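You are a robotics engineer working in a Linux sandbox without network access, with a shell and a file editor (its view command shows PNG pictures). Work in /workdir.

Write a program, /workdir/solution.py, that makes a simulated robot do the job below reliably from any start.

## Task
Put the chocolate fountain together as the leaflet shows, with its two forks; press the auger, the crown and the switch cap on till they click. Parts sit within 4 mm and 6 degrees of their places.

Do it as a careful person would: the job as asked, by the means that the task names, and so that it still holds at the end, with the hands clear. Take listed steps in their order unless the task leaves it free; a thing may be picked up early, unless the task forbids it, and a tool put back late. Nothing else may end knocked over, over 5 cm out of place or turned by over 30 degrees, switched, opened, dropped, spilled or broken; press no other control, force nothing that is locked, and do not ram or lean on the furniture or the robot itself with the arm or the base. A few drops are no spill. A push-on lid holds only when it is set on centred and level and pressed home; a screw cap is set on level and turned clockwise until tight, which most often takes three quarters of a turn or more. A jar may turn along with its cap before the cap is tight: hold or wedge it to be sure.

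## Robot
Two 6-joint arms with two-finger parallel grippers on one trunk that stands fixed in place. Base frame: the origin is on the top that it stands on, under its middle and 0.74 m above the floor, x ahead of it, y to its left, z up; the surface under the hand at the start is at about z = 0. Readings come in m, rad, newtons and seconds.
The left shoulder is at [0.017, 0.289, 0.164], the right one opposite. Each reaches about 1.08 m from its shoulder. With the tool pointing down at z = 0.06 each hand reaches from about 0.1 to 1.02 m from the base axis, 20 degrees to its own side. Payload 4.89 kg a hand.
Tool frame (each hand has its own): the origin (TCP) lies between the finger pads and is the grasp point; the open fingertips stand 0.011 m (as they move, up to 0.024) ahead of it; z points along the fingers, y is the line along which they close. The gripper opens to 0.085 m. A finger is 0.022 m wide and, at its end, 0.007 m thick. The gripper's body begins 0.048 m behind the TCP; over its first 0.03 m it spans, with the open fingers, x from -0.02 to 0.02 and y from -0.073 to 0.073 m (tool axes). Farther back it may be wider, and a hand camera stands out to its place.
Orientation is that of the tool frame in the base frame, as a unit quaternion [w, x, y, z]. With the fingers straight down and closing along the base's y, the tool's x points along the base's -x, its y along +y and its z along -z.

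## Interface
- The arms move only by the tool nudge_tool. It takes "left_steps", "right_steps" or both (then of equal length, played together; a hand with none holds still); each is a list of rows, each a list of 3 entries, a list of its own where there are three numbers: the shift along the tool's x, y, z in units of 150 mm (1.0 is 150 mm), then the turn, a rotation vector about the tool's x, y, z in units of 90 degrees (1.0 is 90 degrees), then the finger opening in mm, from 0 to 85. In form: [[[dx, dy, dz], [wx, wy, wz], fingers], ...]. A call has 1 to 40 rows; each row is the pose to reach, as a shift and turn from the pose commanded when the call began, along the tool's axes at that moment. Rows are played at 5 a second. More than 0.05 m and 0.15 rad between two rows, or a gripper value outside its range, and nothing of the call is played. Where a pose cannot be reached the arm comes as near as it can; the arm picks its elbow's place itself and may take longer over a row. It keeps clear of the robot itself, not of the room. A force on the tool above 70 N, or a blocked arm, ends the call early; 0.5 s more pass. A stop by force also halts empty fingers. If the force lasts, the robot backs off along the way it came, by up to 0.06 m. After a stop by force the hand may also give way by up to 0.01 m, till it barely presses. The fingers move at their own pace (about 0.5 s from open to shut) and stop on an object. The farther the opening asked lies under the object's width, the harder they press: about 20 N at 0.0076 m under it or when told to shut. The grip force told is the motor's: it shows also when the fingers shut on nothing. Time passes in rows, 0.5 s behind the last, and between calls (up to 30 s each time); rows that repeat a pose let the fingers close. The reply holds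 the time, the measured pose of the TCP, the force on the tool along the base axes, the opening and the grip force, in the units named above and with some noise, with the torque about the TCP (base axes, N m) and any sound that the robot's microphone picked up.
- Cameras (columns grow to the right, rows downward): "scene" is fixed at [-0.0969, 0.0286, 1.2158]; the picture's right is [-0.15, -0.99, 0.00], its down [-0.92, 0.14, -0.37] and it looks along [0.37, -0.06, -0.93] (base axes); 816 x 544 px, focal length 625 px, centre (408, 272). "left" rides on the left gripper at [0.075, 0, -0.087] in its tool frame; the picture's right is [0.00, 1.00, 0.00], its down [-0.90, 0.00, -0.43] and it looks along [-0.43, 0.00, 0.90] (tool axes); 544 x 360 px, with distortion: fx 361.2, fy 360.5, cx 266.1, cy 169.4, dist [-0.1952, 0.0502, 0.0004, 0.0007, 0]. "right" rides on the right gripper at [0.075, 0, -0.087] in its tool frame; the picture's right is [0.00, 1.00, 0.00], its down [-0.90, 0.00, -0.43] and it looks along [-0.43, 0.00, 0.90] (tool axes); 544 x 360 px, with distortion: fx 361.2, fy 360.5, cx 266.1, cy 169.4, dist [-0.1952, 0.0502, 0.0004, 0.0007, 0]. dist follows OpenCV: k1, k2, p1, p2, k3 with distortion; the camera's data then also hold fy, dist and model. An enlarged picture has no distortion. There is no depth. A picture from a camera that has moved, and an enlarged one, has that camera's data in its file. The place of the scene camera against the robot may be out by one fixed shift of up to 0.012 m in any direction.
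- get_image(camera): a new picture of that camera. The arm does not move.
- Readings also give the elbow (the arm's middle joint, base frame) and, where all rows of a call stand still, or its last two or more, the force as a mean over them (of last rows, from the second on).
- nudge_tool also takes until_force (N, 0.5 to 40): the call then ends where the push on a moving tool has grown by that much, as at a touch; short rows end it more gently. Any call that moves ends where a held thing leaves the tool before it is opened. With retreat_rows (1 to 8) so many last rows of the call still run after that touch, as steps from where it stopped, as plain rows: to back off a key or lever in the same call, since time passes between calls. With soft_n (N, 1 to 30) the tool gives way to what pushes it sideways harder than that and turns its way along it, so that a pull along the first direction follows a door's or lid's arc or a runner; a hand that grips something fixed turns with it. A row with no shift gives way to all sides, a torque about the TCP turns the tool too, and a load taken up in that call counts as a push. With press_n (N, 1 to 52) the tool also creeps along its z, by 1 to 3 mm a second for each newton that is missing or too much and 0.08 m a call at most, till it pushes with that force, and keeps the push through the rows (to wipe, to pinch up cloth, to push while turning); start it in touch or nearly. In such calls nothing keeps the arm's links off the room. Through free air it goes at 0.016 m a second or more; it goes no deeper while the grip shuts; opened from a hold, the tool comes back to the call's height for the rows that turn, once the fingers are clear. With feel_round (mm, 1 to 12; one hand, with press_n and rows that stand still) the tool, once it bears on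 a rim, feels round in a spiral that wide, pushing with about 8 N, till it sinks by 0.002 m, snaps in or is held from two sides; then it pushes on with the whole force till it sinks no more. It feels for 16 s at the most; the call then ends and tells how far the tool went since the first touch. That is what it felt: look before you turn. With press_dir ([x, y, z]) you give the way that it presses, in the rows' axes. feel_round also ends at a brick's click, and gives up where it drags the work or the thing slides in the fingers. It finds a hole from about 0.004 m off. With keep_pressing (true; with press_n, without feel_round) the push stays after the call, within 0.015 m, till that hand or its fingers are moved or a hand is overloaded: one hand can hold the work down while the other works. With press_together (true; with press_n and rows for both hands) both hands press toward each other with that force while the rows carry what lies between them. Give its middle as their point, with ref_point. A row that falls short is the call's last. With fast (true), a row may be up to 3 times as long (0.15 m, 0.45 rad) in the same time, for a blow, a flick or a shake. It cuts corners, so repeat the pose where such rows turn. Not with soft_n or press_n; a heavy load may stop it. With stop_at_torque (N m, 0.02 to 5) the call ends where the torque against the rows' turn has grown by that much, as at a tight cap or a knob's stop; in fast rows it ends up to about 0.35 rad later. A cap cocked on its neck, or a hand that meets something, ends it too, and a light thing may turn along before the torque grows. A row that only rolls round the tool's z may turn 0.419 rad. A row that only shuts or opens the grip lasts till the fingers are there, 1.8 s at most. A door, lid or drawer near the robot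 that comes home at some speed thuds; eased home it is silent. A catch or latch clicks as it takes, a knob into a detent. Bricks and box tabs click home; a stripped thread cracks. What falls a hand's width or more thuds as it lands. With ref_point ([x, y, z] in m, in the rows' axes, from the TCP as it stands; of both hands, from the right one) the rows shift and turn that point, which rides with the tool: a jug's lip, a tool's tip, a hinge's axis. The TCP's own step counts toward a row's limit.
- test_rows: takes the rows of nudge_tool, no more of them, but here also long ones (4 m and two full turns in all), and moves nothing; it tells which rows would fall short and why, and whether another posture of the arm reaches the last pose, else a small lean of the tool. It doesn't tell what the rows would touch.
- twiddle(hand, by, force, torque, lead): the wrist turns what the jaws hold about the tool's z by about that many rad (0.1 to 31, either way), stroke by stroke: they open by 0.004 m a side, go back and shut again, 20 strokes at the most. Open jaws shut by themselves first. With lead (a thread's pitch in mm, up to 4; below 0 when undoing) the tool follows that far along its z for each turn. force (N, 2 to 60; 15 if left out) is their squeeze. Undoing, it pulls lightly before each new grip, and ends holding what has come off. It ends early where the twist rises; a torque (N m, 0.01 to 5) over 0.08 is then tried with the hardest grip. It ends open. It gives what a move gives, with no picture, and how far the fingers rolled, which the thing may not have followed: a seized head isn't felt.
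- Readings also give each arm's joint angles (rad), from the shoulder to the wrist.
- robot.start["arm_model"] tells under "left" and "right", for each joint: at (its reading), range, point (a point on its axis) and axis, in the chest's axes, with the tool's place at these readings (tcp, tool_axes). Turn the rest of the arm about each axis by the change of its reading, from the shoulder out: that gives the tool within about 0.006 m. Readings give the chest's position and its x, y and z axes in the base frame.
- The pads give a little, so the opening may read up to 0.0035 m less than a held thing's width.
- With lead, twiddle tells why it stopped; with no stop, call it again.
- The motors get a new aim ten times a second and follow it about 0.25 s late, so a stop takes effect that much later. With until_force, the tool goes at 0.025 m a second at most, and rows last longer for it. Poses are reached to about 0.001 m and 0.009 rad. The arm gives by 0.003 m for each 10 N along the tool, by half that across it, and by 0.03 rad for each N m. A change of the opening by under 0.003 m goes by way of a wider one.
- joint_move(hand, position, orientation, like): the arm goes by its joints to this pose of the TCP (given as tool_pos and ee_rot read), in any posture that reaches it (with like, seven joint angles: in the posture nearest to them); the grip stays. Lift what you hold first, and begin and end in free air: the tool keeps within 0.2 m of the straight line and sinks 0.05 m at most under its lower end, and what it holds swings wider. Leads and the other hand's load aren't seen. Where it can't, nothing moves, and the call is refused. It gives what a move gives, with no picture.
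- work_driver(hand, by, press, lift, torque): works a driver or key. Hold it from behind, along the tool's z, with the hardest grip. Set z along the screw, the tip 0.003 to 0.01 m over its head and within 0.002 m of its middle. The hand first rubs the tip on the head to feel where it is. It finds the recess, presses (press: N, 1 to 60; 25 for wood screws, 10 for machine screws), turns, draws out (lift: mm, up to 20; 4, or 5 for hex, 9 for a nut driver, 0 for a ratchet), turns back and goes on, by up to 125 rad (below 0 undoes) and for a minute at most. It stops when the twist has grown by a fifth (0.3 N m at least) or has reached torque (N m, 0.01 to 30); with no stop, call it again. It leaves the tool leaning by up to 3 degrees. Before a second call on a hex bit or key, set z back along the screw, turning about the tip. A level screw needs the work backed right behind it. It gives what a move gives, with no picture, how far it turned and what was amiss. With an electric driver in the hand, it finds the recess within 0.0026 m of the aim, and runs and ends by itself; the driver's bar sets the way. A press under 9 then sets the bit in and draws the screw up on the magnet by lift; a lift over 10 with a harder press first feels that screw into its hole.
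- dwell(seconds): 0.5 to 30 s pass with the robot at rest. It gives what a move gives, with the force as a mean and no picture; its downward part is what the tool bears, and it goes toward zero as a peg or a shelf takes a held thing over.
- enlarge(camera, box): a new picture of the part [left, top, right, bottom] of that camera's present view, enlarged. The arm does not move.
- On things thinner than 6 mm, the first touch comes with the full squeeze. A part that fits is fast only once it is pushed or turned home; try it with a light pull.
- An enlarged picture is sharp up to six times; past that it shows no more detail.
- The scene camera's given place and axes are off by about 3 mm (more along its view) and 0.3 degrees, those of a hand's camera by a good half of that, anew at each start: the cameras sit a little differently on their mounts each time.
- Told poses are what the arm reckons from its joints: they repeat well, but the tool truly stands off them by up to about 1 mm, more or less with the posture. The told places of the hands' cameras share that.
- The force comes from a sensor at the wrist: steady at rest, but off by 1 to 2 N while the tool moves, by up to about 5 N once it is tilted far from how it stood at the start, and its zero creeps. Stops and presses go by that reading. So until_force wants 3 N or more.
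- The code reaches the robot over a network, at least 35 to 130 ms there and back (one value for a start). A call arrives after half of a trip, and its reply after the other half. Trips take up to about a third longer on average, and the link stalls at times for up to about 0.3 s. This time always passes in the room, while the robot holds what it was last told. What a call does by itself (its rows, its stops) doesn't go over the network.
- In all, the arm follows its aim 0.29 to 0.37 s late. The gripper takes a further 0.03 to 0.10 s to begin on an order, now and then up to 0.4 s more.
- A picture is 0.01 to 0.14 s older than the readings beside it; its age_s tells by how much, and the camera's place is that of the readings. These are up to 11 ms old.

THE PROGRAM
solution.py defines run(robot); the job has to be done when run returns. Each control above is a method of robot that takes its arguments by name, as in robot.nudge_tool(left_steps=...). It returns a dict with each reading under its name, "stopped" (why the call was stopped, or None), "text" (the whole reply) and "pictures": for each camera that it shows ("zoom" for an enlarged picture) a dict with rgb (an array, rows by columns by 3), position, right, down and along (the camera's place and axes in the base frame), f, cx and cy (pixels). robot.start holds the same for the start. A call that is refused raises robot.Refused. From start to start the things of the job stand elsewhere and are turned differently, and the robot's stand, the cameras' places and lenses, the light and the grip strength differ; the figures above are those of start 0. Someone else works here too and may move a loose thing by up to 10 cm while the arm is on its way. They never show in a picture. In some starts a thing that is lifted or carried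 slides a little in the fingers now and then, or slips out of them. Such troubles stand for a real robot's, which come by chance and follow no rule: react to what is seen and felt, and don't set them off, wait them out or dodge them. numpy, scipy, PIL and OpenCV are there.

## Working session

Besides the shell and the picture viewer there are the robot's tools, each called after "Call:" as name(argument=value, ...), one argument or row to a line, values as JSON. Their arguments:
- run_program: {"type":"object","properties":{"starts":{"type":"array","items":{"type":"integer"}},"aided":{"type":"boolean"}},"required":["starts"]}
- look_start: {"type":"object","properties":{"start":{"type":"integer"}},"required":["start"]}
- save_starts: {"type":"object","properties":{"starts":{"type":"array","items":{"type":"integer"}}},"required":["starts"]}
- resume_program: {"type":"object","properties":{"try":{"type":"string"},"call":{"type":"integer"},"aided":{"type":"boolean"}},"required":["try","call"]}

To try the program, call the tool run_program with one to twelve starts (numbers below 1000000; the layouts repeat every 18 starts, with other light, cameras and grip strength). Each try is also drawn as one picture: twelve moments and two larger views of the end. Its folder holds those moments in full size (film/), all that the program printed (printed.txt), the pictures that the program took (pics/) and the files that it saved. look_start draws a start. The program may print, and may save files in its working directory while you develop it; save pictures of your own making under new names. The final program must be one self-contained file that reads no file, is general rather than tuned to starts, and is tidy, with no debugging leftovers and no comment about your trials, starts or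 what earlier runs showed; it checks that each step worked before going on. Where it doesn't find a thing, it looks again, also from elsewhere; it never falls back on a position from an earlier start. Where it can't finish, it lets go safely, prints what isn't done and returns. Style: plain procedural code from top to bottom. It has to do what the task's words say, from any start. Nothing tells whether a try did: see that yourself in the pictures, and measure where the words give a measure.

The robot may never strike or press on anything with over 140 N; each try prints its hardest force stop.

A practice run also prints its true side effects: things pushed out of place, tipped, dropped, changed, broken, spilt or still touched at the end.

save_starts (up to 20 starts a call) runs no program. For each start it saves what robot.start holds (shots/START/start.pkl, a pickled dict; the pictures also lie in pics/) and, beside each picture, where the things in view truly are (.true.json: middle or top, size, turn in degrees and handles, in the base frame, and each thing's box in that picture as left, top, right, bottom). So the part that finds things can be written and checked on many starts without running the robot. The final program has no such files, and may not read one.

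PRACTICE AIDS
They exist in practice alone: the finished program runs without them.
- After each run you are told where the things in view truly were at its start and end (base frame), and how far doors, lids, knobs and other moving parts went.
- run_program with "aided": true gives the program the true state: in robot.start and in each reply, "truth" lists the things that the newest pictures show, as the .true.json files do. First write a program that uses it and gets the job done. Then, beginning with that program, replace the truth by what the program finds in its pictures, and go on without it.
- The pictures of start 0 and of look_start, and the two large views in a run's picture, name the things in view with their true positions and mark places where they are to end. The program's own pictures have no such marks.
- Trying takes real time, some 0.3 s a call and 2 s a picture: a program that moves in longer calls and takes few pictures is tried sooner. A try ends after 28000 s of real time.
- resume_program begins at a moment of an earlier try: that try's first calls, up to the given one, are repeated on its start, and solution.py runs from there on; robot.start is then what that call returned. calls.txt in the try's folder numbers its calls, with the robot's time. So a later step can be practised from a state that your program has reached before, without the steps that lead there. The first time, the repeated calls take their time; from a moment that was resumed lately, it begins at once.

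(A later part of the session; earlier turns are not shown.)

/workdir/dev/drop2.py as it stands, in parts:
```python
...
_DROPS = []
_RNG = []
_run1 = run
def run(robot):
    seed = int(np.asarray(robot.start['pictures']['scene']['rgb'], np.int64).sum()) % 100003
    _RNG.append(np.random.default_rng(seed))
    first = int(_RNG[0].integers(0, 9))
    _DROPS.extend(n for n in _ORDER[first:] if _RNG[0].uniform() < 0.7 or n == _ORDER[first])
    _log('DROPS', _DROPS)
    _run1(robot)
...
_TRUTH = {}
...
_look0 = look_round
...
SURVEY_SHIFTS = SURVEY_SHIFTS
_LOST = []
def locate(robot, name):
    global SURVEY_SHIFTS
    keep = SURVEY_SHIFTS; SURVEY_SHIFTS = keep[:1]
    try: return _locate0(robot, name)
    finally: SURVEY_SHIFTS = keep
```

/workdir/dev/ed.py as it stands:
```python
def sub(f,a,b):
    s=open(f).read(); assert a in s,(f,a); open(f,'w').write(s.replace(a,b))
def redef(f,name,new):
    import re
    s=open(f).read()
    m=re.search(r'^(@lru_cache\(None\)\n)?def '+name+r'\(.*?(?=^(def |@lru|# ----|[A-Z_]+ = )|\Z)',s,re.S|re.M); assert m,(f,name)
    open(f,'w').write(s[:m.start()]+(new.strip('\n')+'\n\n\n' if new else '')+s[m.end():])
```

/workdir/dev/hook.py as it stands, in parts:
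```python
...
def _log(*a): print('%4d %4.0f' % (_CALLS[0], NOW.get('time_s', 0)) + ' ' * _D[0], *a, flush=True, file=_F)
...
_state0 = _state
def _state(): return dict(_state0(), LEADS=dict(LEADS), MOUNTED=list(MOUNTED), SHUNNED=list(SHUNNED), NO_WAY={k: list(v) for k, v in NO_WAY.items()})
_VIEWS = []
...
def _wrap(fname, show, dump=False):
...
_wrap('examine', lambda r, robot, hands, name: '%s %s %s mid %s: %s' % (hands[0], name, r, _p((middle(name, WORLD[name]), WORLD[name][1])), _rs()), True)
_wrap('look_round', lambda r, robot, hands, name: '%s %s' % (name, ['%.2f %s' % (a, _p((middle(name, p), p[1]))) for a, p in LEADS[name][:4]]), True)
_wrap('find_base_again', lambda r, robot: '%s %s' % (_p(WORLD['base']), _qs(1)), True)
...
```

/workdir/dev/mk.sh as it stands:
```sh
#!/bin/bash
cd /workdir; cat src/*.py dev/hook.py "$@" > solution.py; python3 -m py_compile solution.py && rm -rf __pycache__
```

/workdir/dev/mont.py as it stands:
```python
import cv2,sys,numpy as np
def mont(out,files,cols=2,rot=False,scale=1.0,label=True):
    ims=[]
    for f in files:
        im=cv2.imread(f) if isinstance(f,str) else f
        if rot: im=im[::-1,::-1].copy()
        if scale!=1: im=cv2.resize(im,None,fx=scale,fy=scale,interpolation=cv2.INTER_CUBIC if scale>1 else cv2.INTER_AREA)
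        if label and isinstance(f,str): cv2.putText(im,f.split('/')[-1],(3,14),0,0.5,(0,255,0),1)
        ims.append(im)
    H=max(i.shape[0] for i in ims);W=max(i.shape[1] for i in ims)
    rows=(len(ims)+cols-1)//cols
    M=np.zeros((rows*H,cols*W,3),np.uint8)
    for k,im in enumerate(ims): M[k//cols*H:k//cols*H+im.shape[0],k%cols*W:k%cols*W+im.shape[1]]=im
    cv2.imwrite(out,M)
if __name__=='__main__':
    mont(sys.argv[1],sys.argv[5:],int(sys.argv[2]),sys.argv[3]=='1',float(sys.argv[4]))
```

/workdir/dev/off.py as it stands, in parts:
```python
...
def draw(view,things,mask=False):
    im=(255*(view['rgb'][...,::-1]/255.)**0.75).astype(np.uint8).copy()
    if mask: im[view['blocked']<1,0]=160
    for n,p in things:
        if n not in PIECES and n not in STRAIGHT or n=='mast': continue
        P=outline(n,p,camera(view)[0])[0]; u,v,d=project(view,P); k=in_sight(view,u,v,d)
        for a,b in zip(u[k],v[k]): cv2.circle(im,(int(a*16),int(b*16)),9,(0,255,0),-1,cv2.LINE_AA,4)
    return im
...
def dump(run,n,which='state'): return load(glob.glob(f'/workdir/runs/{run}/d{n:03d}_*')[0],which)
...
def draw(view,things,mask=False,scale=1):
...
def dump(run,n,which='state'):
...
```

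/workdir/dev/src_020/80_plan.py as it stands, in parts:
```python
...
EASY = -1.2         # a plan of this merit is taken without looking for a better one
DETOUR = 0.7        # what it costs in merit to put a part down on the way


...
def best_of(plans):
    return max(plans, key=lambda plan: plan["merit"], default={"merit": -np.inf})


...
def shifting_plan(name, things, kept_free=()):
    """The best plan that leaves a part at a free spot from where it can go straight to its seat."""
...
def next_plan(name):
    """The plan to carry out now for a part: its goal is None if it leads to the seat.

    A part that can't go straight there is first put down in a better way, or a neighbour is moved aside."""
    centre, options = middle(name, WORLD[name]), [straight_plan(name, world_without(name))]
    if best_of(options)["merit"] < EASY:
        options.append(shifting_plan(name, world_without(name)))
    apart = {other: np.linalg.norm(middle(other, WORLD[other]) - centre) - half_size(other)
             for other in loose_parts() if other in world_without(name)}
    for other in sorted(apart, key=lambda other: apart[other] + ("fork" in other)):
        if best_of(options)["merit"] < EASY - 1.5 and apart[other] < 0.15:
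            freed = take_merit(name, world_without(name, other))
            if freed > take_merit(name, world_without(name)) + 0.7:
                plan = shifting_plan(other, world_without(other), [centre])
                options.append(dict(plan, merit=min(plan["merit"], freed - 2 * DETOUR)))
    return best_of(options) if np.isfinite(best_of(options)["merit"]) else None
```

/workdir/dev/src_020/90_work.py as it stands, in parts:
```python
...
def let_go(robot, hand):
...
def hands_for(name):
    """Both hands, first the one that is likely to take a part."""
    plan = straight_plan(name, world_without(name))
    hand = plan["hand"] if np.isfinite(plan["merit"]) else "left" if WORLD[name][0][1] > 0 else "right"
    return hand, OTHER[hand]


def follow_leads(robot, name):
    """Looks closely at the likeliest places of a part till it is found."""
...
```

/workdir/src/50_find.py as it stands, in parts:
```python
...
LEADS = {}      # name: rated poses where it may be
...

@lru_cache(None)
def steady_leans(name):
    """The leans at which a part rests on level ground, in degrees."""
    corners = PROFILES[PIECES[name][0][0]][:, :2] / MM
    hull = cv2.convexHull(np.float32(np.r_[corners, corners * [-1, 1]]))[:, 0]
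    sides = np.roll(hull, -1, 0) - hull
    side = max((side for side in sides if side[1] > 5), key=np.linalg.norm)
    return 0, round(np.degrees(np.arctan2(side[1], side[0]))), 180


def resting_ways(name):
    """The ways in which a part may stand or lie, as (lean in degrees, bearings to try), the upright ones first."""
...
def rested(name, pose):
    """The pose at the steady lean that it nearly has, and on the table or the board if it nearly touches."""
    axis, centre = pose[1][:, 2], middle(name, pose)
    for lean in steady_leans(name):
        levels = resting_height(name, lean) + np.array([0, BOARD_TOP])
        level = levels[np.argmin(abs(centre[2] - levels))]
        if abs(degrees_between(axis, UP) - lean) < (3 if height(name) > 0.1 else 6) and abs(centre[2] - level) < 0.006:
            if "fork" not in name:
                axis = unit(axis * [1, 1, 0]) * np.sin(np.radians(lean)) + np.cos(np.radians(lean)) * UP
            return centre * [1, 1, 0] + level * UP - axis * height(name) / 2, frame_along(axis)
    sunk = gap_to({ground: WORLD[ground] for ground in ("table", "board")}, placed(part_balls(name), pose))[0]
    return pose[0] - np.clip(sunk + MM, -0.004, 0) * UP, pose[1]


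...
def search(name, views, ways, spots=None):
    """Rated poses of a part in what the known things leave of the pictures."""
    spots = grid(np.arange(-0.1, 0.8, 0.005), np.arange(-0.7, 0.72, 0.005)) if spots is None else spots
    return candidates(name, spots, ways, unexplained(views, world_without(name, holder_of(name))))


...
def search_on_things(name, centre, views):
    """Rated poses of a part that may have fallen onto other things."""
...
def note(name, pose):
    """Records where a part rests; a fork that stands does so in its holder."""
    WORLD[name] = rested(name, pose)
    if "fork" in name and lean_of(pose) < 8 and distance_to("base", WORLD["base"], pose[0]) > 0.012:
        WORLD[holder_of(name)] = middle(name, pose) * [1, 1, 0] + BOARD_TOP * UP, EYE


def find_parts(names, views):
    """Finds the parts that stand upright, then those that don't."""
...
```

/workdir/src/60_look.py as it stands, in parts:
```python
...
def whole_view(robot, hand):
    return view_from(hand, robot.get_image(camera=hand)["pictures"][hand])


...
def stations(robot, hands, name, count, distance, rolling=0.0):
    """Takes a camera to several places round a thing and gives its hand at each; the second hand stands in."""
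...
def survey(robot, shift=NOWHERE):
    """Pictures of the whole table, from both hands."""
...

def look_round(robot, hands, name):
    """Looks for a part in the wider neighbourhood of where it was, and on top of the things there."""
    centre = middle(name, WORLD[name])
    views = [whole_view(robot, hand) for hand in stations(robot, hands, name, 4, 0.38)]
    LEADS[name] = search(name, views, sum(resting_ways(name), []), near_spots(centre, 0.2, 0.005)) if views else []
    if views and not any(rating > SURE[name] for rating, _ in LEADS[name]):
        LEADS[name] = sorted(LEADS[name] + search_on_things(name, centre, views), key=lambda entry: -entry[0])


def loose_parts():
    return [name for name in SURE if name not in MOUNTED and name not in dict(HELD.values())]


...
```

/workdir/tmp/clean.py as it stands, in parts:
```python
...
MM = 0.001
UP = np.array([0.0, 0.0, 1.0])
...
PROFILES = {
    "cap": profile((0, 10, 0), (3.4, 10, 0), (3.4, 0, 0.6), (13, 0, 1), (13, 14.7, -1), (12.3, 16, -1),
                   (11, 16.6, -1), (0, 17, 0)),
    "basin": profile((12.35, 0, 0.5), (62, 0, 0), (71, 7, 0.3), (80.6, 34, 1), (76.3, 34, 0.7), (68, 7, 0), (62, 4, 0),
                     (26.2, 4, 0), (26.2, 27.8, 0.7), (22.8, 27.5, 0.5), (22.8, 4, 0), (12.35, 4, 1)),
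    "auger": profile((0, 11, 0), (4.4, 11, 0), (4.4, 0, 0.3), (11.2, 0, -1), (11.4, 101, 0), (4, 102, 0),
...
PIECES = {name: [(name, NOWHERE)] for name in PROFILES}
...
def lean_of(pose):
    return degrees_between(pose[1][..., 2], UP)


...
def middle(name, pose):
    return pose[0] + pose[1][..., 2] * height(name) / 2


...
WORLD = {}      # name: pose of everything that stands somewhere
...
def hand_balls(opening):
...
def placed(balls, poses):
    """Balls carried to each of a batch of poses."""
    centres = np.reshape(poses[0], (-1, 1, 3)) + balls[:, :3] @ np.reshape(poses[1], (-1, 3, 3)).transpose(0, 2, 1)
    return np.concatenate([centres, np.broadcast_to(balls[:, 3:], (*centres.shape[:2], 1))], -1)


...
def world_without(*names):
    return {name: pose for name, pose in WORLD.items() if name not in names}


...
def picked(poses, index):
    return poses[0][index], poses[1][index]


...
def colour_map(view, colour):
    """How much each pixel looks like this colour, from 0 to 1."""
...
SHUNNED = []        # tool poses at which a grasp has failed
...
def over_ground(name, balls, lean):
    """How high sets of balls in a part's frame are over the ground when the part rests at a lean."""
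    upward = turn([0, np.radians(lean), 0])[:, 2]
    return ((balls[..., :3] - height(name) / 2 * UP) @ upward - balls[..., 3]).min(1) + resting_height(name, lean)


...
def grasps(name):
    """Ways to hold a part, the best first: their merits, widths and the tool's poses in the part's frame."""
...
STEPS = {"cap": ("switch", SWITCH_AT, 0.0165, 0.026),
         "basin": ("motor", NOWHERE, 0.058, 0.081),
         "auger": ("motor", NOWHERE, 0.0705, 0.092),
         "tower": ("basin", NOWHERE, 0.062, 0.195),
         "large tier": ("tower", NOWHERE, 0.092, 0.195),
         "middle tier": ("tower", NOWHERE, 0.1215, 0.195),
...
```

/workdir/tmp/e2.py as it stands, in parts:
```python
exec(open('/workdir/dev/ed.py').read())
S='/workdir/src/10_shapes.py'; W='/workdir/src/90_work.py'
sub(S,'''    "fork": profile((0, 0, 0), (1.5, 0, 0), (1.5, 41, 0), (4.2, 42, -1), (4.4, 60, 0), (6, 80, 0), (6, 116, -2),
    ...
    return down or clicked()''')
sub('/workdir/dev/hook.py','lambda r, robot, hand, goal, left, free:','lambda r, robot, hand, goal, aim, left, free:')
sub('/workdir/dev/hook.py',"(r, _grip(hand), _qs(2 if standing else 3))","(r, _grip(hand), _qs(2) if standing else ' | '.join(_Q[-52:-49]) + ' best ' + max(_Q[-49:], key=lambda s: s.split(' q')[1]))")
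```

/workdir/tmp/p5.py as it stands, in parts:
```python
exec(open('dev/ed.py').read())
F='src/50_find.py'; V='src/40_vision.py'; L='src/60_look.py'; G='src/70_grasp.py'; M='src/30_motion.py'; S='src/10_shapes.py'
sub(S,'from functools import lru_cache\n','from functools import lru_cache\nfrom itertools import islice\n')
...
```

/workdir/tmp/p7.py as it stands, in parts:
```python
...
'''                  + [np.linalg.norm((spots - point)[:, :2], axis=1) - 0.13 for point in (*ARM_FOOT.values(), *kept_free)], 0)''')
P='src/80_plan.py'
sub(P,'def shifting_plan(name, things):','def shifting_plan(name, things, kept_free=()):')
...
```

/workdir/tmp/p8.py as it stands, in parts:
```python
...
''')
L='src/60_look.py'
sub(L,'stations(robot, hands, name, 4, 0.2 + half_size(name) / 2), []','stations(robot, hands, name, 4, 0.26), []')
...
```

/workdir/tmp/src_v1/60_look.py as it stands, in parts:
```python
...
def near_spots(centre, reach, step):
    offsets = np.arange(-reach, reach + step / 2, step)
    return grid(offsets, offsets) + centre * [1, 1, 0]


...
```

```bash
cd /workdir && awk '$1>=554 && $1<700' runs/021_start7/log.txt | grep -v "find_parts" | cut -c1-230 | head -24; echo ....; awk '$1>=325 && $1<480' runs/021_start3/log.txt | grep -v "find_parts" | cut -c1-230 | head -30
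```

```text
 554  993  look_round #99 yellow fork ['0.45 [ 343.1 -222.3   19.6] t87.9', '0.33 [ 361.  -257.8   20.8] t87.7', '0.24 [ 350.3 -238.6   17. ] t84.7', '0.21 [ 333.8 -205.6   21.2] t83.6'] 
 554  993  TRUTH yellow fork {((0.309, -0.069, 0.089), 0), ((0.344, -0.222, 0.021), 90)}
 566 1013  examine #100 right yellow fork True mid [ 343.  -222.1   21.3] t89.3: r0.57 q0.69 t90, r0.50 q0.68 t87, r0.24 q0.31 t76, r0.56 q0.75 t82, r0.14 q0.20 t85, r0.14 q0.27 t81, r0.65 q0.73 t89, r0.65 q0.73 t89, r0.22 q0.32 t
 566 1013  next_plan #101 yellow fork: None 
 596 1048  survey #102  
 608 1070  examine #103 right yellow fork True mid [ 343.2 -222.6   21.4] t89.8: r0.55 q0.75 t90, r0.55 q0.75 t90, r0.30 q0.40 t91, r0.21 q0.28 t86, r-0.00 q0.31 t83, r0.15 q0.34 t91, r0.59 q0.75 t90, r0.59 q0.75 t90, r0.25 q0.32 
 608 1070  next_plan #104 yellow fork: None 
 620 1090  examine #105 right yellow fork True mid [ 343.1 -222.4   21. ] t89.9: r0.69 q0.73 t90, r0.69 q0.71 t90, r0.61 q0.59 t84, r0.26 q0.34 t77, r0.10 q0.24 t87, r0.09 q0.34 t89, r0.64 q0.73 t90, r0.64 q0.74 t90, r0.64 q0.73 t
 620 1090  next_plan #106 yellow fork: None 
 632 1110  examine #107 right yellow fork True mid [ 343.2 -222.4   21.3] t89.4: r0.67 q0.75 t90, r0.67 q0.75 t90, r0.34 q0.34 t80, r0.26 q0.35 t84, r0.22 q0.30 t85, r0.15 q0.31 t91, r0.65 q0.74 t89, r0.65 q0.74 t89, r0.23 q0.37 t
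 632 1110  next_plan #108 yellow fork: None 
 662 1146  survey #109  
 674 1168  examine #110 right yellow fork True mid [ 343.4 -222.6   21.4] t89.8: r0.61 q0.77 t90, r0.61 q0.77 t90, r0.26 q0.35 t88, r0.23 q0.28 t87, r0.15 q0.28 t83, r0.12 q0.34 t90, r0.59 q0.74 t90, r0.59 q0.74 t90, r0.23 q0.32 t
 674 1168  next_plan #111 yellow fork: None 
 686 1188  examine #112 right yellow fork True mid [ 343.3 -222.4   21.3] t89.9: r0.68 q0.70 t90, r0.68 q0.70 t90, r0.68 q0.70 t90, r0.29 q0.34 t78, r0.10 q0.27 t87, r0.19 q0.30 t91, r0.63 q0.72 t90, r0.63 q0.72 t90, r0.22 q0.29 t
 686 1188  next_plan #113 yellow fork: None 
 698 1208  examine #114 right yellow fork True mid [ 343.2 -222.5   21.5] t89.5: r0.67 q0.73 t90, r0.59 q0.71 t90, r0.34 q0.34 t79, r0.52 q0.53 t86, r0.25 q0.32 t86, r0.17 q0.33 t90, r0.65 q0.74 t90, r0.65 q0.74 t90, r0.22 q0.32 t
 698 1208  next_plan #115 yellow fork: None 
....
 325  580  look_round #66 green fork ['0.54 [ 294.  -121.    19.8] t87.7', '0.30 [ 281.7 -115.4   20.5] t86.0', '0.27 [ 258.1 -103.6   20.7] t88.7', '0.20 [ 295.4 -123.    18.2] t86.1'] 
 325  580  TRUTH green fork {((0.294, -0.121, 0.021), 90), ((0.429, -0.29, 0.075), 1)}
 339  605  examine #67 right green fork True mid [ 294.2 -121.5   20.8] t89.8: r0.52 q0.79 t87, r0.59 q0.76 t87, r0.60 q0.76 t87, r0.09 q0.23 t80, r0.05 q0.32 t2, r0.11 q0.25 t84, r0.62 q0.76 t90, r0.62 q0.75 t90, r0.61 q0.66 t87,
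 339  605  next_plan #68 green fork: green fork right -1.7 tilt 90 goal [250.9 361.2  15. ] t85.0 (33s)
 346  646   check_grip #69 True grip [-106.7   -0.4   20.8] ty89.8 tx0.0 green fork q0.74 d[ 0.3 -0.7 -0.3] | green fork q0.71 d[ 0.2 -0.5  0.1] 
 347  648  take #70 green fork True open 12.2/12.0 F28 green fork q0.69 d[-0.2  0.4  0. ] | green fork q0.74 d[ 0.3 -0.7 -0.3] | green fork q0.71 d[ 0.2 -0.5  0.1] 
 353  661   check_grip #71 True grip [-106.3    0.    23.4] ty89.8 tx-0.0 green fork q0.78 d[ 0.1 -0.8 -2.6] | green fork q0.79 d[-0.3 -0.2  0.3] | green fork q0.54 d[-0.  -0.   0.4] best green fork q0.78 d[-0.9  0.2  1.4] 
 357  670   bear_down  4N left 3.0 at [-0.4 -0.4] F [-0.2  0.3  1.4] stop ['heard: snap', 'heard: thud, thud'] 
 361  678  set_down  True [250.9 361.2  15. ] t85.0 
 393  713  survey #72  
 405  741  examine #73 left green fork True mid [293.7 318.3  21.1] t90.5: r0.69 q0.75 t90, r0.72 q0.80 t91, r0.72 q0.80 t91, r0.19 q0.35 t85, r0.18 q0.39 t91, r0.67 q0.75 t90, r0.67 q0.75 t90, r0.67 q0.75 t90, r0.26 q0.35 t85, r0
 405  741  next_plan #74 green fork: green fork right -1.9 tilt 90 goal [270.9 361.2  15. ] t85.0 (30s)
 414  786   check_grip #75 True grip [-107.3   -0.2   20.9] ty89.8 tx0.0 green fork q0.81 d[-0.   0.3 -0.8] | green fork q0.81 d[-0.   0.1 -0. ] 
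 415  788  take #76 green fork True open 12.2/12.0 F28 green fork q0.75 d[ 0.1 -0.5  0. ] | green fork q0.81 d[-0.   0.3 -0.8] | green fork q0.81 d[-0.   0.1 -0. ] 
 418  789   check_grip #77 True grip [-107.4   -0.1   21.6] ty89.5 tx0.0 green fork q0.75 d[-0.1 -0.1 -0.8] | green fork q0.75 d[-0.1  0.   0.4] | green fork q0.51 d[-0.1  0.3 -1.3] best green fork q0.76 d[-0.1 -0.   1.6] 
 422  797   bear_down  4N left 4.7 at [ 0.5 -0.1] F [-0.6  1.1  0.6] stop ['heard: snap', 'heard: thud, thud'] 
 426  806  set_down  True [270.9 361.2  15. ] t85.0 
 440  839  examine #78 left green fork True mid [313.  318.5  20.9] t90.1: r0.72 q0.80 t90, r0.72 q0.80 t90, r0.71 q0.81 t90, r0.29 q0.36 t87, r0.17 q0.32 t83, r0.15 q0.45 t88, r0.68 q0.76 t90, r0.68 q0.76 t90, r0.68 q0.76 t90, r0
 440  839  next_plan #79 green fork: green fork right -1.8 tilt 90 goal [270.9 361.2  15. ] t85.0 (29s)
 449  884   check_grip #80 True grip [-106.8    0.1   21. ] ty89.7 tx0.0 green fork q0.73 d[-0.4  0.3 -0.7] | green fork q0.71 d[-0.2  0.2 -0.1] 
 450  886  take #81 green fork True open 12.2/12.0 F28 green fork q0.75 d[ 0.4 -0.3  0. ] | green fork q0.73 d[-0.4  0.3 -0.7] | green fork q0.71 d[-0.2  0.2 -0.1] 
 453  888   check_grip #82 True grip [-106.9    0.4   21.3] ty89.7 tx0.0 green fork q0.72 d[-0.2 -0.2 -0.3] | green fork q0.72 d[-0.2 -0.1  0.5] | green fork q0.73 d[-0.1 -0.   0.3] best green fork q0.74 d[-0.2 -0.2  1.9] 
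 457  896   bear_down  4N left 4.9 at [ 0.2 -0.4] F [-0.5  0.9  1.3] stop ['heard: snap', 'heard: thud, thud'] 
 461  904  set_down  True [270.9 361.2  15. ] t85.0 
 475  929  examine #83 left green fork True mid [313.3 318.6  21.2] t90.3: r0.64 q0.79 t90, r0.66 q0.80 t90, r0.66 q0.80 t90, r0.28 q0.29 t74, r0.14 q0.22 t85, r0.15 q0.37 t93, r0.61 q0.79 t90, r0.61 q0.79 t90, r0.61 q0.79 t90, r0
 475  929  next_plan #84 green fork: green fork right -1.7 tilt 90 goal [270.9 361.2  15. ] t85.0 (30s)
```

```bash
cd /workdir && cat dev/mc.py; export OMP_NUM_THREADS=1 OPENBLAS_NUM_THREADS=1; cat > tmp/p2.py <<'E'
exec(open('/workdir/dev/off.py').read())
for n in STEPS: print(n, steady_leans(n))
E
python3 tmp/p2.py; awk '$1>=420 && $1<735' runs/021_start0/log.txt | grep -E "examine|next_plan|take|FAIL|set_down" | cut -c1-150 | head -12; echo; awk '$1>=680' runs/021_start1/log.txt | grep -E "examine|next_plan|take|FAIL|set_down" | cut -c1-150 | head -12; echo;  awk '$1>=438 && $1<1199' runs/021_start26/log.txt | grep -E "next_plan|take|FAIL|set_down|insert|seen" | cut -c1-150 | tail -12
```

```text
exec(open('/workdir/dev/t2.py').read().split("if __name__")[0])
def tipped(name,spot,rng):
    """rests on the board's edge and the table"""
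    d=(spot-WORLD['board'][0])[:2]; k=np.argmax(abs(d)-BOARD_HALF); out=np.r_[np.sign(d)*np.eye(2)[k],0]
    g={n:WORLD[n] for n in ('table','board')}; best=None
    P=PROFILES[name][:,:2]; a=np.linspace(0,6.28,60); 
    foot=P[P[:,1]<0.001][:,0].max()
    pts=np.concatenate([np.c_[r*np.cos(a),r*np.sin(a),z+0*a,0*a] for r,z in P])
    for lean in np.arange(0,45,1.):
        ax=out*np.sin(np.radians(lean))+UP*np.cos(np.radians(lean)); pose=(spot*[1,1,0]+0.06*UP-ax*height(name)/2,frame_along(ax))
        W=placed(pts,pose)[0,:,:3]; drop=(W[:,2]-BOARD_TOP*(past_edge(W)<0)).min()
        if best is None or drop>best[0]+1e-5: best=drop,lifted(pose,-drop)
    return best[1]
def scenario(kind,name,seed):
    rng=np.random.default_rng(seed)
    while True:
        s=int(rng.integers(18)); true_world(s); B=WORLD['board'][0]
        for n in list(STEPS)[:list(STEPS).index(name)]: WORLD[n]=seat_of(n); MOUNTED.append(n)
        old=middle(name,WORLD.pop(name))
        for _ in range(50):
            if kind in('dropped','fell'):
                way=unit((seat_of(name)[0]-old)*[1,1,0]); spot=old+way*rng.uniform(0,0.1)+rng.normal(0,0.035,3)*[1,1,0]
                l=np.radians(steady_leans(name)[1] if kind=='fell' else 0); a=rng.uniform(0,6.28)
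                pose=picked(resting_poses(name,spot[None],np.array([np.sin(l)*np.cos(a),np.sin(l)*np.sin(a),np.cos(l)])),0)
            elif kind=='moved':
                a=rng.uniform(0,6.28); spot=old+rng.uniform(0.05,0.1)*np.array([np.cos(a),np.sin(a),0])
                if abs(past_edge(spot))<radius(name)*0.7: continue
                pose=picked(resting_poses(name,spot[None],UP),0)
            else:
                spot=B+rng.uniform([-0.35,-0.55,0],[0.35,0.55,0]); e=past_edge(spot)
                if kind=='edge':
                    if not 0<e<0.8*radius(name): continue
                    pose=tipped(name,spot,rng)
                else:
                    if not 0<e<(0.17 if name=='tower' else 0.07): continue
                    lean=steady_leans(name)[1 if kind=='lying' else 2]; a=rng.uniform(0,6.28); l=np.radians(lean)
                    pose=picked(resting_poses(name,spot[None],np.array([np.sin(l)*np.cos(a),np.sin(l)*np.sin(a),np.cos(l)])),0)
            if spot[1]<-0.44 or min(np.linalg.norm((spot-f)[:2]) for f in ARM_FOOT.values())<0.09+half_size(name): continue
            balls=placed(part_balls(name),pose)
            if gap_to({n:WORLD[n] for n in ('table','board')},balls)[0]<-0.0012: continue
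            if gap_to(world_without('table','board'),balls)[0]<(0.002 if kind in('lying','dropped','fell') else 0.017): continue
            WORLD[name]=pose; return s
if __name__=='__main__':
  for arg in sys.argv[1:]:
    kind,name,a,b=arg.split(':'); name=name.replace('_',' '); bad=0; t0=time.time()
    for seed in range(int(a),int(b)):
        s=scenario(kind,name,seed); p=WORLD[name]; where='%s ax %s edge %.0f'%((middle(name,p)*1000).round().astype(int).tolist(),p[1][:,2].round(2).tolist(),past_edge(middle(name,p))*1000)
        o,ok=solve(name); bad+=not ok
        if os.environ.get('V'): print(seed,where,o,flush=True)
        if not ok or o.count('->')>1: print(kind,name,seed,'L%d'%s,where,o,flush=True)
    print('==',kind,name,'failed',bad,'of',int(b)-int(a),'%.0fs'%(time.time()-t0),flush=True)
cap (0, 90, 180)
basin (0, 70, 180)
auger (0, 90, 180)
tower (0, 95, 180)
large tier (0, 138, 180)
middle tier (0, 131, 180)
small tier (0, 121, 180)
crown (0, 75, 180)
green fork (0, 85, 180)
yellow fork (0, 85, 180)
 432  802  examine #81 left green fork True mid [261.8 -48.8 128.6] t160.9: r0.21 q0.49 t161, r0.03 q0.30 t164, r0.28 q0.42 t161, r0.02 q0.32 t163 
 432  802  next_plan #82 green fork: green fork left -2.1 tilt -80 goal [200.4 321.5  15. ] t85.0 (44s)
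 435  836  take #83 green fork False open 23.2/11.4 F0 green fork q0.42 d[ 0.5 -0.3 -0. ] | green fork q0.32 d[ 0.4  0.4 -0.1] | green fork q0.19 d[-0
 477  891  examine #85 right green fork True mid [262.5 -51.3 127.5] t162.5: r0.18 q0.44 t161, r0.04 q0.22 t163, r0.20 q0.31 t162, r0.02 q0.22 t167 
 477  891  next_plan #86 green fork: green fork left -2.9 tilt 100 goal [601.9 399.6   0. ] t85.0 (43s)
 482  931  take #87 green fork False open 22.8/11.4 F0 green fork q0.31 d[-1.3  0.1 -0.1] | green fork q0.22 d[-0.4 -0.1  1.3] | green fork q0.09 d[-0
 494  950  examine #88 left green fork True mid [259.5 -51.8 129.4] t161.9: r0.18 q0.37 t163, r0.04 q0.37 t163, r0.21 q0.33 t162, r0.03 q0.35 t161 
 494  950  next_plan #89 green fork: green fork left -3.0 tilt -80 goal [500.4 441.6   0. ] t85.0 (44s)
 497  985  take #90 green fork False open 20.5/9.0 F0 green fork q0.33 d[-0.2  0.2 -0.3] | green fork q0.35 d[-0.5 -0.2  0. ] | green fork q0.15 d[-0.
 503  994  examine #91 left green fork False mid [259.5 -51.8 129.4] t161.9: r0.18 q0.30 t162, r0.04 q0.46 t160 
 531 1058  examine #93 right green fork True mid [275.7 -90.1 125.2] t150.5: r0.22 q0.47 t150, r0.03 q0.25 t152, r0.23 q0.35 t150, r0.02 q0.11 t86, r0
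 531 1058  next_plan #94 green fork: green fork left -3.3 tilt 130 goal [404.5 341.6  15. ] t85.0 (43s)

 694 1290  examine #112 right green fork True mid [ 310.  -100.7  121.7] t145.3: r0.19 q0.30 t143, r0.02 q0.20 t144, r0.19 q0.32 t145, r0.01 q0.12 t14
 694 1290  next_plan #113 green fork: green fork right -3.5 tilt -90 goal [ 592.9 -263.2    0. ] t85.0 (47s)
 702 1336  take #114 green fork False open 22.8/11.4 F0 green fork q0.32 d[-0.5  0.2  0.1] | green fork q0.12 d[ 0.6 -0.1 -0.4] | green fork q0.00 d[0
 740 1381  examine #116 right green fork False mid [ 310.  -100.7  121.7] t145.3: r0.20 q0.30 t148, r0.01 q0.10 t148 
 768 1444  examine #118 left green fork True mid [333.6 -72.6 125.8] t154.4: r0.33 q0.42 t152, r0.06 q0.37 t153, r0.25 q0.43 t154, r0.10 q0.48 t153 
 768 1444  next_plan #119 green fork: green fork right -3.0 tilt 100 goal [ 635.  -280.6    0. ] t85.0 (39s)
 773 1482  take #120 green fork False open 22.8/11.4 F0 green fork q0.43 d[0.2 0.4 0.4] | green fork q0.48 d[-0.   1.   1.2] | green fork q0.13 d[-0. 
 789 1506  examine #121 left green fork True mid [332.1 -70.9 129.7] t155.4: r0.33 q0.42 t155, r0.10 q0.41 t153, r0.26 q0.51 t155, r0.09 q0.39 t157 
 789 1506  next_plan #122 green fork: green fork left -3.2 tilt 80 goal None (45s)
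 792 1542  take #123 green fork False open 23.1/11.4 F0 green fork q0.51 d[0.3 0.3 0.2] | green fork q0.39 d[ 1.1 -0.1  0.7] | green fork q0.26 d[ 0.4
 804 1560  examine #124 left green fork True mid [328.9 -69.5 124.2] t157.7: r0.34 q0.59 t157, r0.10 q0.45 t153, r0.25 q0.34 t158, r0.08 q0.40 t155 
 804 1560  next_plan #125 green fork: green fork left -3.7 tilt -80 goal [ 230.6 -141.2   15. ] t85.0 (36s)

1067 2257  take #154 green fork True open 12.0/12.0 F45 green fork q0.79 d[-1.   0.5  0. ] | green fork q0.77 d[-0.5  0.   0.3] | green fork q0.66 d[-
1078 2275  set_down  True [233.4 268.5  15. ] t85.0 
1092 2304  next_plan #157 green fork: green fork right -1.7 tilt -90 goal [233.4 268.5  15. ] t85.0 (27s)
1102 2349  take #159 green fork True open 11.5/12.0 F45 green fork q0.79 d[-0.9  0.6  0. ] | green fork q0.77 d[-0.7  0.1  0.4] | green fork q0.68 d[-
1113 2368  set_down  True [233.4 268.5  15. ] t85.0 
1127 2397  next_plan #162 green fork: green fork right -1.2 tilt -70 goal None 
1137 2417  take #164 green fork True open 12.0/12.0 F45 green fork q0.71 d[0.  0.4 0. ] | green fork q0.65 d[-0.7  0.5  0.2] | green fork q0.57 d[0.2 
1140 2426  seat_seen #166 seat [ 308.7 -118.5   28. ] t0.0 off [0. 0. 0.] sleeve q0.00 d[0. 0. 0.] | sleeve q0.00 d[0. 0. 0.] 
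1145 2439  insert  True off [-0.5  1.   0.7] 
1148 2443  seen_seated #167 green fork False green fork q0.34 d[0.1 0.1 0.7] 
1190 2494  next_plan #171 yellow fork: yellow fork right 3.3 tilt 0 goal None 
1198 2507  take #173 yellow fork True open 12.0/12.0 F45 yellow fork q0.72 d[-0.   0.8  0. ] | yellow fork q0.82 d[-0.6 -1.1 -0. ] | yellow fork q0.68
```

```bash
cd /workdir && export OMP_NUM_THREADS=1 OPENBLAS_NUM_THREADS=1; cat > tmp/p3.py <<'E'
exec(open('/workdir/dev/off.py').read())
ims=[]
for run,n in (('021_start0',80),('021_start1',111)):
    d=dump(run,n)
    for v in d['views'][:2]:
        ims.append(draw(v,{'green fork':LEADS['green fork'][0][1]}))
    ims.append(np.dstack([np.uint8(255*colour_map(d['views'][1],'green'))]*3))
mont('tmp/a.png',ims,3)
E
python3 tmp/p3.py
```

```text
(no output)
```

View /workdir/tmp/a.png

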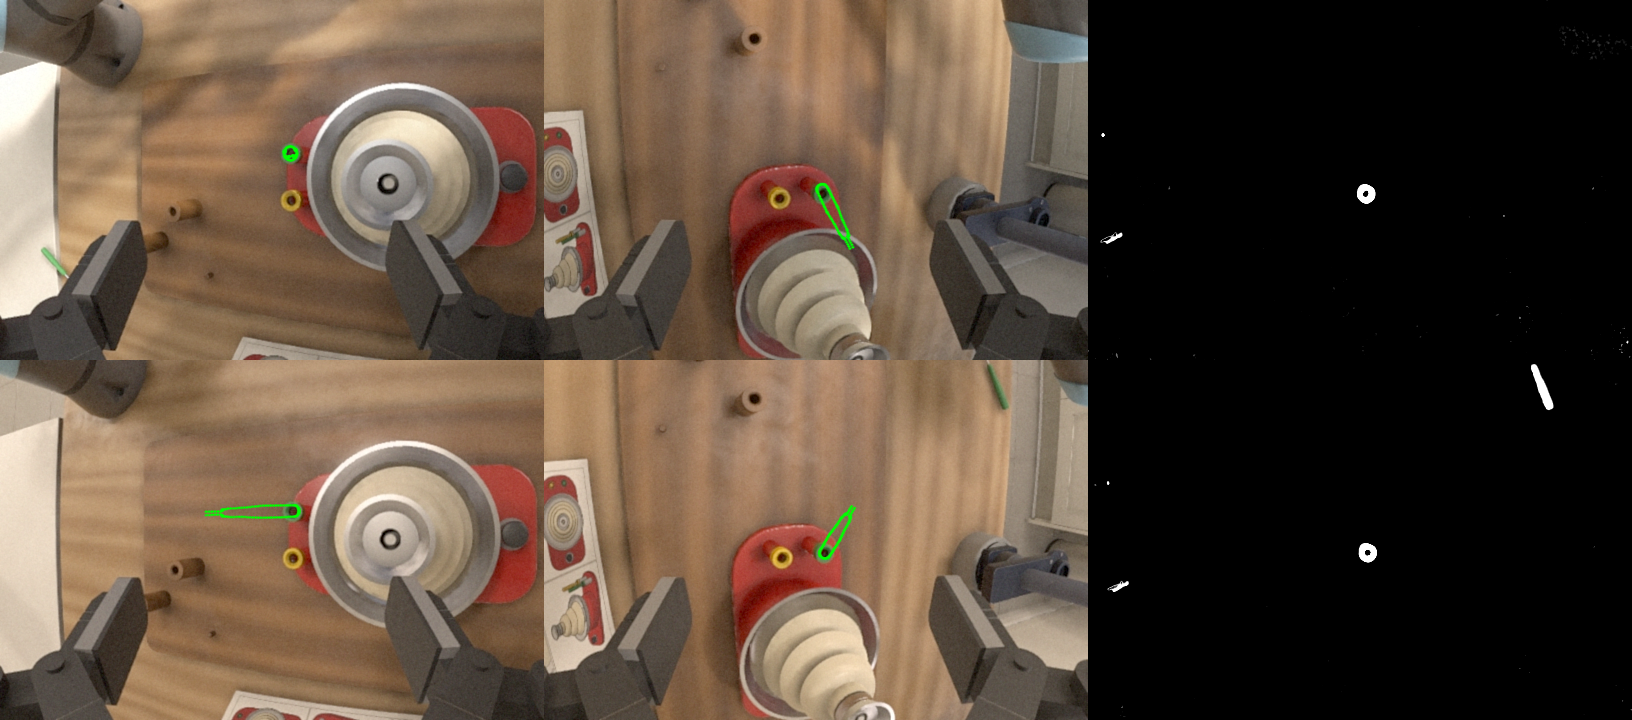

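```bash
cd /workdir && python3 - <<'E'
exec(open('dev/ed.py').read())
redef('src/50_find.py','steady_leans','''
@lru_cache(None)
def steady_leans(name):
    """The leans at which a part rests on level ground, in degrees; a fork lies on its handle alone."""
    corners = PROFILES[PIECES[name][0][0]][:, :2] / MM
    hull = cv2.convexHull(np.float32(np.r_[corners, corners * [-1, 1]]))[:, 0]
    sides = np.roll(hull, -1, 0) - hull
    side = max((side for side in sides if side[1] > 5), key=np.linalg.norm)
    return 0, 90 if "fork" in name else round(np.degrees(np.arctan2(side[1], side[0]))), 180
''')
redef('src/60_look.py','look_round','''
def look_round(robot, name, on_things):
    """Looks for a part in the wider neighbourhood of where it was, on the ground or on top of the things there."""
    centre, LEADS[name] = middle(name, WORLD[name]), []
    views = [whole_view(robot, hand) for hand in stations(robot, hands_for(name), name, 3 + on_things, 0.38)]
    if views and on_things:
        LEADS[name] = search_on_things(name, centre, views)
    elif views:
        LEADS[name] = search(name, views, sum(resting_ways(name), []), near_spots(centre, 0.2, 0.005))
''')
redef('src/90_work.py','locate','''
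def locate(robot, name):
    """Finds a part at close range, searching ever wider if it isn't where it was seen."""
    last = WORLD.get(name)
    if follow_leads(robot, name):
        return True
    for shift in SURVEY_SHIFTS:
        if last:
            WORLD[name] = last
            look_round(robot, name, on_things=shift.any())
            if follow_leads(robot, name):
                return True
        find_parts(loose_parts(), survey(robot, shift))
        if follow_leads(robot, name):
            return True
    return False
''')
sub('dev/hook.py',"_wrap('look_round', lambda r, robot, hands, name:","_wrap('look_round', lambda r, robot, name, on_things:")
sub('dev/drop2.py',"def look_round(robot, hands, name):\n    _TRUTH.clear(); _look0(robot, hands, name)","def look_round(robot, name, on_things):\n    _TRUTH.clear(); _look0(robot, name, on_things)")
sub('dev/drop2.py',"keep[:1]","keep[:2]")
E
sed -n '/^def solve/,/^if __name__/p' dev/t2.py; export OMP_NUM_THREADS=1 OPENBLAS_NUM_THREADS=1
(V=1 python3 dev/mc.py fell:green_fork:0:8 > tmp/mc1.txt &  V=1 python3 dev/mc.py fell:yellow_fork:10:18 > tmp/mc2.txt; wait); cut -c1-220 tmp/mc1.txt tmp/mc2.txt
```

```text
def solve(n,verbose=True):
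    out=''
    for k in range(4):
        t=time.time(); plan=next_plan(n)
        if not plan: return out+'%s NONE(%.0fs)'%(n,time.time()-t),False
        o=plan['name']
        out+='%s %s %.1f t%.0f%s'%(o[:3]+o[-1],plan['hand'][0],plan['merit'],tilt_of(plan),'(%.0fs)'%(time.time()-t) if time.time()-t>5 else '')
        WORLD[o]=plan['goal'] or seat_of(n)
        if not plan['goal']: MOUNTED.append(n); return out,True
        out+=' ->%s l%.0f; '%((middle(o,plan['goal'])[:2]*1000).round().astype(int).tolist(),lean_of(plan['goal']))
    return out+'LOOP',False


if __name__=='__main__':
0 [391, -202, 21] ax [0.85, -0.52, 0.0] edge -122 grek l -3.0 t-90(26s) ->[293, 320] l90; grek l -2.4 t-30(31s)
1 [353, -238, 21] ax [-0.89, 0.46, 0.0] edge -142 grek r -2.9 t80(38s)
2 [353, -288, 21] ax [-0.14, -0.99, 0.0] edge -42 grek l -2.7 t80(42s)
3 [302, -266, 21] ax [-0.77, 0.63, 0.0] edge -114 grek l -3.2 t-90(28s) ->[383, -190] l90; grek r -2.6 t-30(44s)
4 [417, -260, 21] ax [-0.71, 0.7, -0.0] edge -96 grek r -2.8 t80(41s)
5 [338, -241, 21] ax [-0.74, 0.67, 0.0] edge -145 grek r -3.1 t90(44s) ->[293, 220] l90; grek l -2.5 t-30(28s)
6 [276, -253, 21] ax [-0.48, 0.88, 0.0] edge -83 grek r -3.0 t80(42s)
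7 [426, -347, 21] ax [-0.33, 0.95, -0.0] edge -83 yelk r -3.2 t90(20s) ->[593, 220] l90; grek l -3.2 t90(23s) ->[413, 220] l90; grek r -2.5 t90(27s)
fell green fork 7 L17 [426, -347, 21] ax [-0.33, 0.95, -0.0] edge -83 yelk r -3.2 t90(20s) ->[593, 220] l90; grek l -3.2 t90(23s) ->[413, 220] l90; grek r -2.5 t90(27s)
== fell green fork failed 0 of 8 434s
10 [396, -361, 21] ax [0.66, 0.75, 0.0] edge -69 yelk r -2.9 t80(22s)
11 [456, -260, 21] ax [0.9, -0.44, -0.0] edge -57 yelk r -3.2 t90(22s) ->[593, -320] l90; yelk r -2.6 t90(30s)
12 [426, -275, 21] ax [0.12, 0.99, 0.0] edge -87 yelk r -2.7 t80(44s)
13 [436, -206, 21] ax [0.94, -0.33, -0.0] edge -77 yelk r -2.9 t90(40s)
14 [363, -358, 6] ax [-0.95, -0.3, 0.0] edge 28 yelk r -3.2 t90(31s) ->[593, -360] l90; yelk r -2.6 t90(29s)
15 [429, -229, 21] ax [0.77, -0.64, 0.0] edge -84 yelk l -3.2 t-80(28s) ->[433, -140] l90; yelk r -2.5 t90(37s)
16 [452, -213, 21] ax [0.99, 0.14, 0.0] edge -61 yelk l -3.0 t90(37s) ->[593, -300] l90; yelk r -2.3 t90(30s)
17 [406, -419, 21] ax [-0.75, 0.66, 0.0] edge -11 yelk r -2.5 t90(18s)
== fell yellow fork failed 0 of 8 369s
```

```bash
cd /workdir && python3 - <<'E'
exec(open('dev/ed.py').read())
sub('src/50_find.py','''            if "fork" not in name:
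                axis =''','''            if lean or "fork" not in name:
                axis =''')
sub('src/80_plan.py','''DETOUR = 0.7        # what it costs in merit to put a part down on the way
''','''DETOUR = 0.7        # what it costs in merit to put a part down on the way, and more each time
SHIFTED = []        # the parts that were put down on the way
''')
sub('src/80_plan.py','''    if best_of(options)["merit"] < EASY:
        options.append(shifting_plan(name, world_without(name)))
''','''    if best_of(options)["merit"] < EASY:
        plan = shifting_plan(name, world_without(name))
        options.append(dict(plan, merit=plan["merit"] - DETOUR * SHIFTED.count(name)))
''')
sub('src/90_work.py','''        return False
    let_go(robot, hand)
    return True
''','''        return False
    let_go(robot, hand)
    SHIFTED.append(name)
    return True
''')
sub('dev/hook.py',"SHUNNED=list(SHUNNED),","SHUNNED=list(SHUNNED), SHIFTED=list(SHIFTED),")
sub('dev/drop2.py',"    _log('DROPS', _DROPS)","    if _ONLY: _DROPS[:] = _ONLY\n    _log('DROPS', _DROPS)")
sub('dev/drop2.py',"_RNG = []","_RNG = []\n_ONLY = []")
E
export OMP_NUM_THREADS=1 OPENBLAS_NUM_THREADS=1
cat > tmp/p4.py <<'E'
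exec(open('/workdir/dev/off.py').read())
for run,n,name in (('021_start7',101,'yellow fork'),('021_start3',74,'green fork')):
    d=dump(run,n,'before'); note(name,WORLD[name]); print(middle(name,WORLD[name]),lean_of(WORLD[name]))
    t=time.time(); p=next_plan(name); A=p and p['tool'][1]
    print(p and (p['hand'],p['merit'],np.degrees(np.arctan2(A[2,0],-A[2,2])),p['tool'][0],p['goal'] and p['goal'][0]),time.time()-t)
m,w,t=grasps('green fork')
for k in range(len(m)):
    A=t[1][k]; b=placed(hand_balls(round(w[k],3)),picked(t,[k])); tl=np.degrees(np.arctan2(A[2,0],-A[2,2]))
    lo=max(over_ground('green fork',b*[s,1,1,1],90)[0] for s in (1,-1))
    if lo>0.0015 and tl>0: print('%.1f w%.1f tilt %.0f low %.1f z %.0f'%(m[k],w[k]*1000,tl,lo*1000,t[0][k][2]*1000),end=' | ')
E
python3 tmp/p4.py
```

```text
[ 0.343  -0.2221  0.0209] 90.00000000000001
('right', np.float64(-3.866382214532253), np.float64(100.0), array([-0.0108,  0.019 ,  0.0491]), array([ 0.6554, -0.3197,  0.0059])) 21.018399000167847
[0.2937 0.3183 0.021 ] 90.0
('left', np.float64(-2.3586307799372395), np.float64(-29.999999999999996), array([-0.0124,  0.0125,  0.0915]), None) 25.667184829711914
1.2 w12.0 tilt 90 low 2.0 z 101 | 1.0 w12.0 tilt 80 low 1.7 z 107 | 0.7 w12.0 tilt 100 low 1.7 z 95 | 0.6 w11.4 tilt 90 low 2.0 z 77 | 0.4 w9.0 tilt 90 low 1.9 z 53 | 0.4 w11.4 tilt 80 low 1.7 z 83 | 0.4 w11.4 tilt 90 low 3.0 z 77 | 0.2 w9.0 tilt 90 low 2.9 z 53 | 0.2 w9.0 tilt 80 low 1.9 z 59 | 0.1 w11.4 tilt 80 low 2.2 z 80 | 0.1 w11.4 tilt 100 low 1.7 z 71 | 0.1 w9.0 tilt 80 low 2.2 z 57 | 0.0 w11.4 tilt 80 low 2.5 z 73 | -0.1 w9.0 tilt 100 low 1.9 z 49 | -0.2 w11.4 tilt 40 low 1.7 z 88 | -0.2 w11.4 tilt 70 low 1.7 z 81 | -0.2 w9.0 tilt 40 low 1.7 z 65 | -0.2 w9.0 tilt 80 low 2.6 z 55 | -0.4 w9.0 tilt 70 low 1.8 z 55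 | -0.4 w11.4 tilt 50 low 1.7 z 85 | -0.4 w9.0 tilt 50 low 1.8 z 63 | -0.4 w11.4 tilt 60 low 1.9 z 81 | -0.4 w11.4 tilt 100 low 2.3 z 80 | -0.4 w9.0 tilt 60 low 1.7 z 60 | -0.5 w11.4 tilt 100 low 2.5 z 81 | -0.6 w9.0 tilt 60 low 2.2 z 59 | -0.6 w9.0 tilt 90 low 2.9 z 60 | -0.6 w9.0 tilt 70 low 2.4 z 56 | -0.7 w9.0 tilt 70 low 2.7 z 55 | -0.9 w11.4 tilt 110 low 1.7 z 73 | -0.9 w9.0 tilt 100 low 2.6 z 53 | -1.1 w9.0 tilt 110 low 2.0 z 51 | -1.4 w9.0 tilt 110 low 2.7 z 53 | -1.4 w11.4 tilt 120 low 1.9 z 73 | -1.4 w9.0 tilt 120 low 1.7 z 48 | -1.6 w9.0 tilt 120 low 2.2 z 49 | -1.7 w11.4 tilt 130 low 1.7 z 69 | -1.7 w9.0 tilt 130 low 1.8 z 45 | 
```

```bash
cd /workdir && cat >> dev/drop2.py <<'E'
class _Enough(Exception): pass
_next0 = next_plan
_TRIES = []
def next_plan(name):
    _TRIES.append(name)
    if _TRIES.count(name) > 8: raise _Enough()
    return _next0(name)
_put0 = put_on
def put_on(robot, name):
    try: return _put0(robot, name)
    except _Enough: _log('GAVE UP', name); return False
E
echo "_ONLY[:] = ['green fork', 'yellow fork']" > dev/only.py; dev/mk.sh dev/drop2.py dev/only.py
```

```text
(no output)
```

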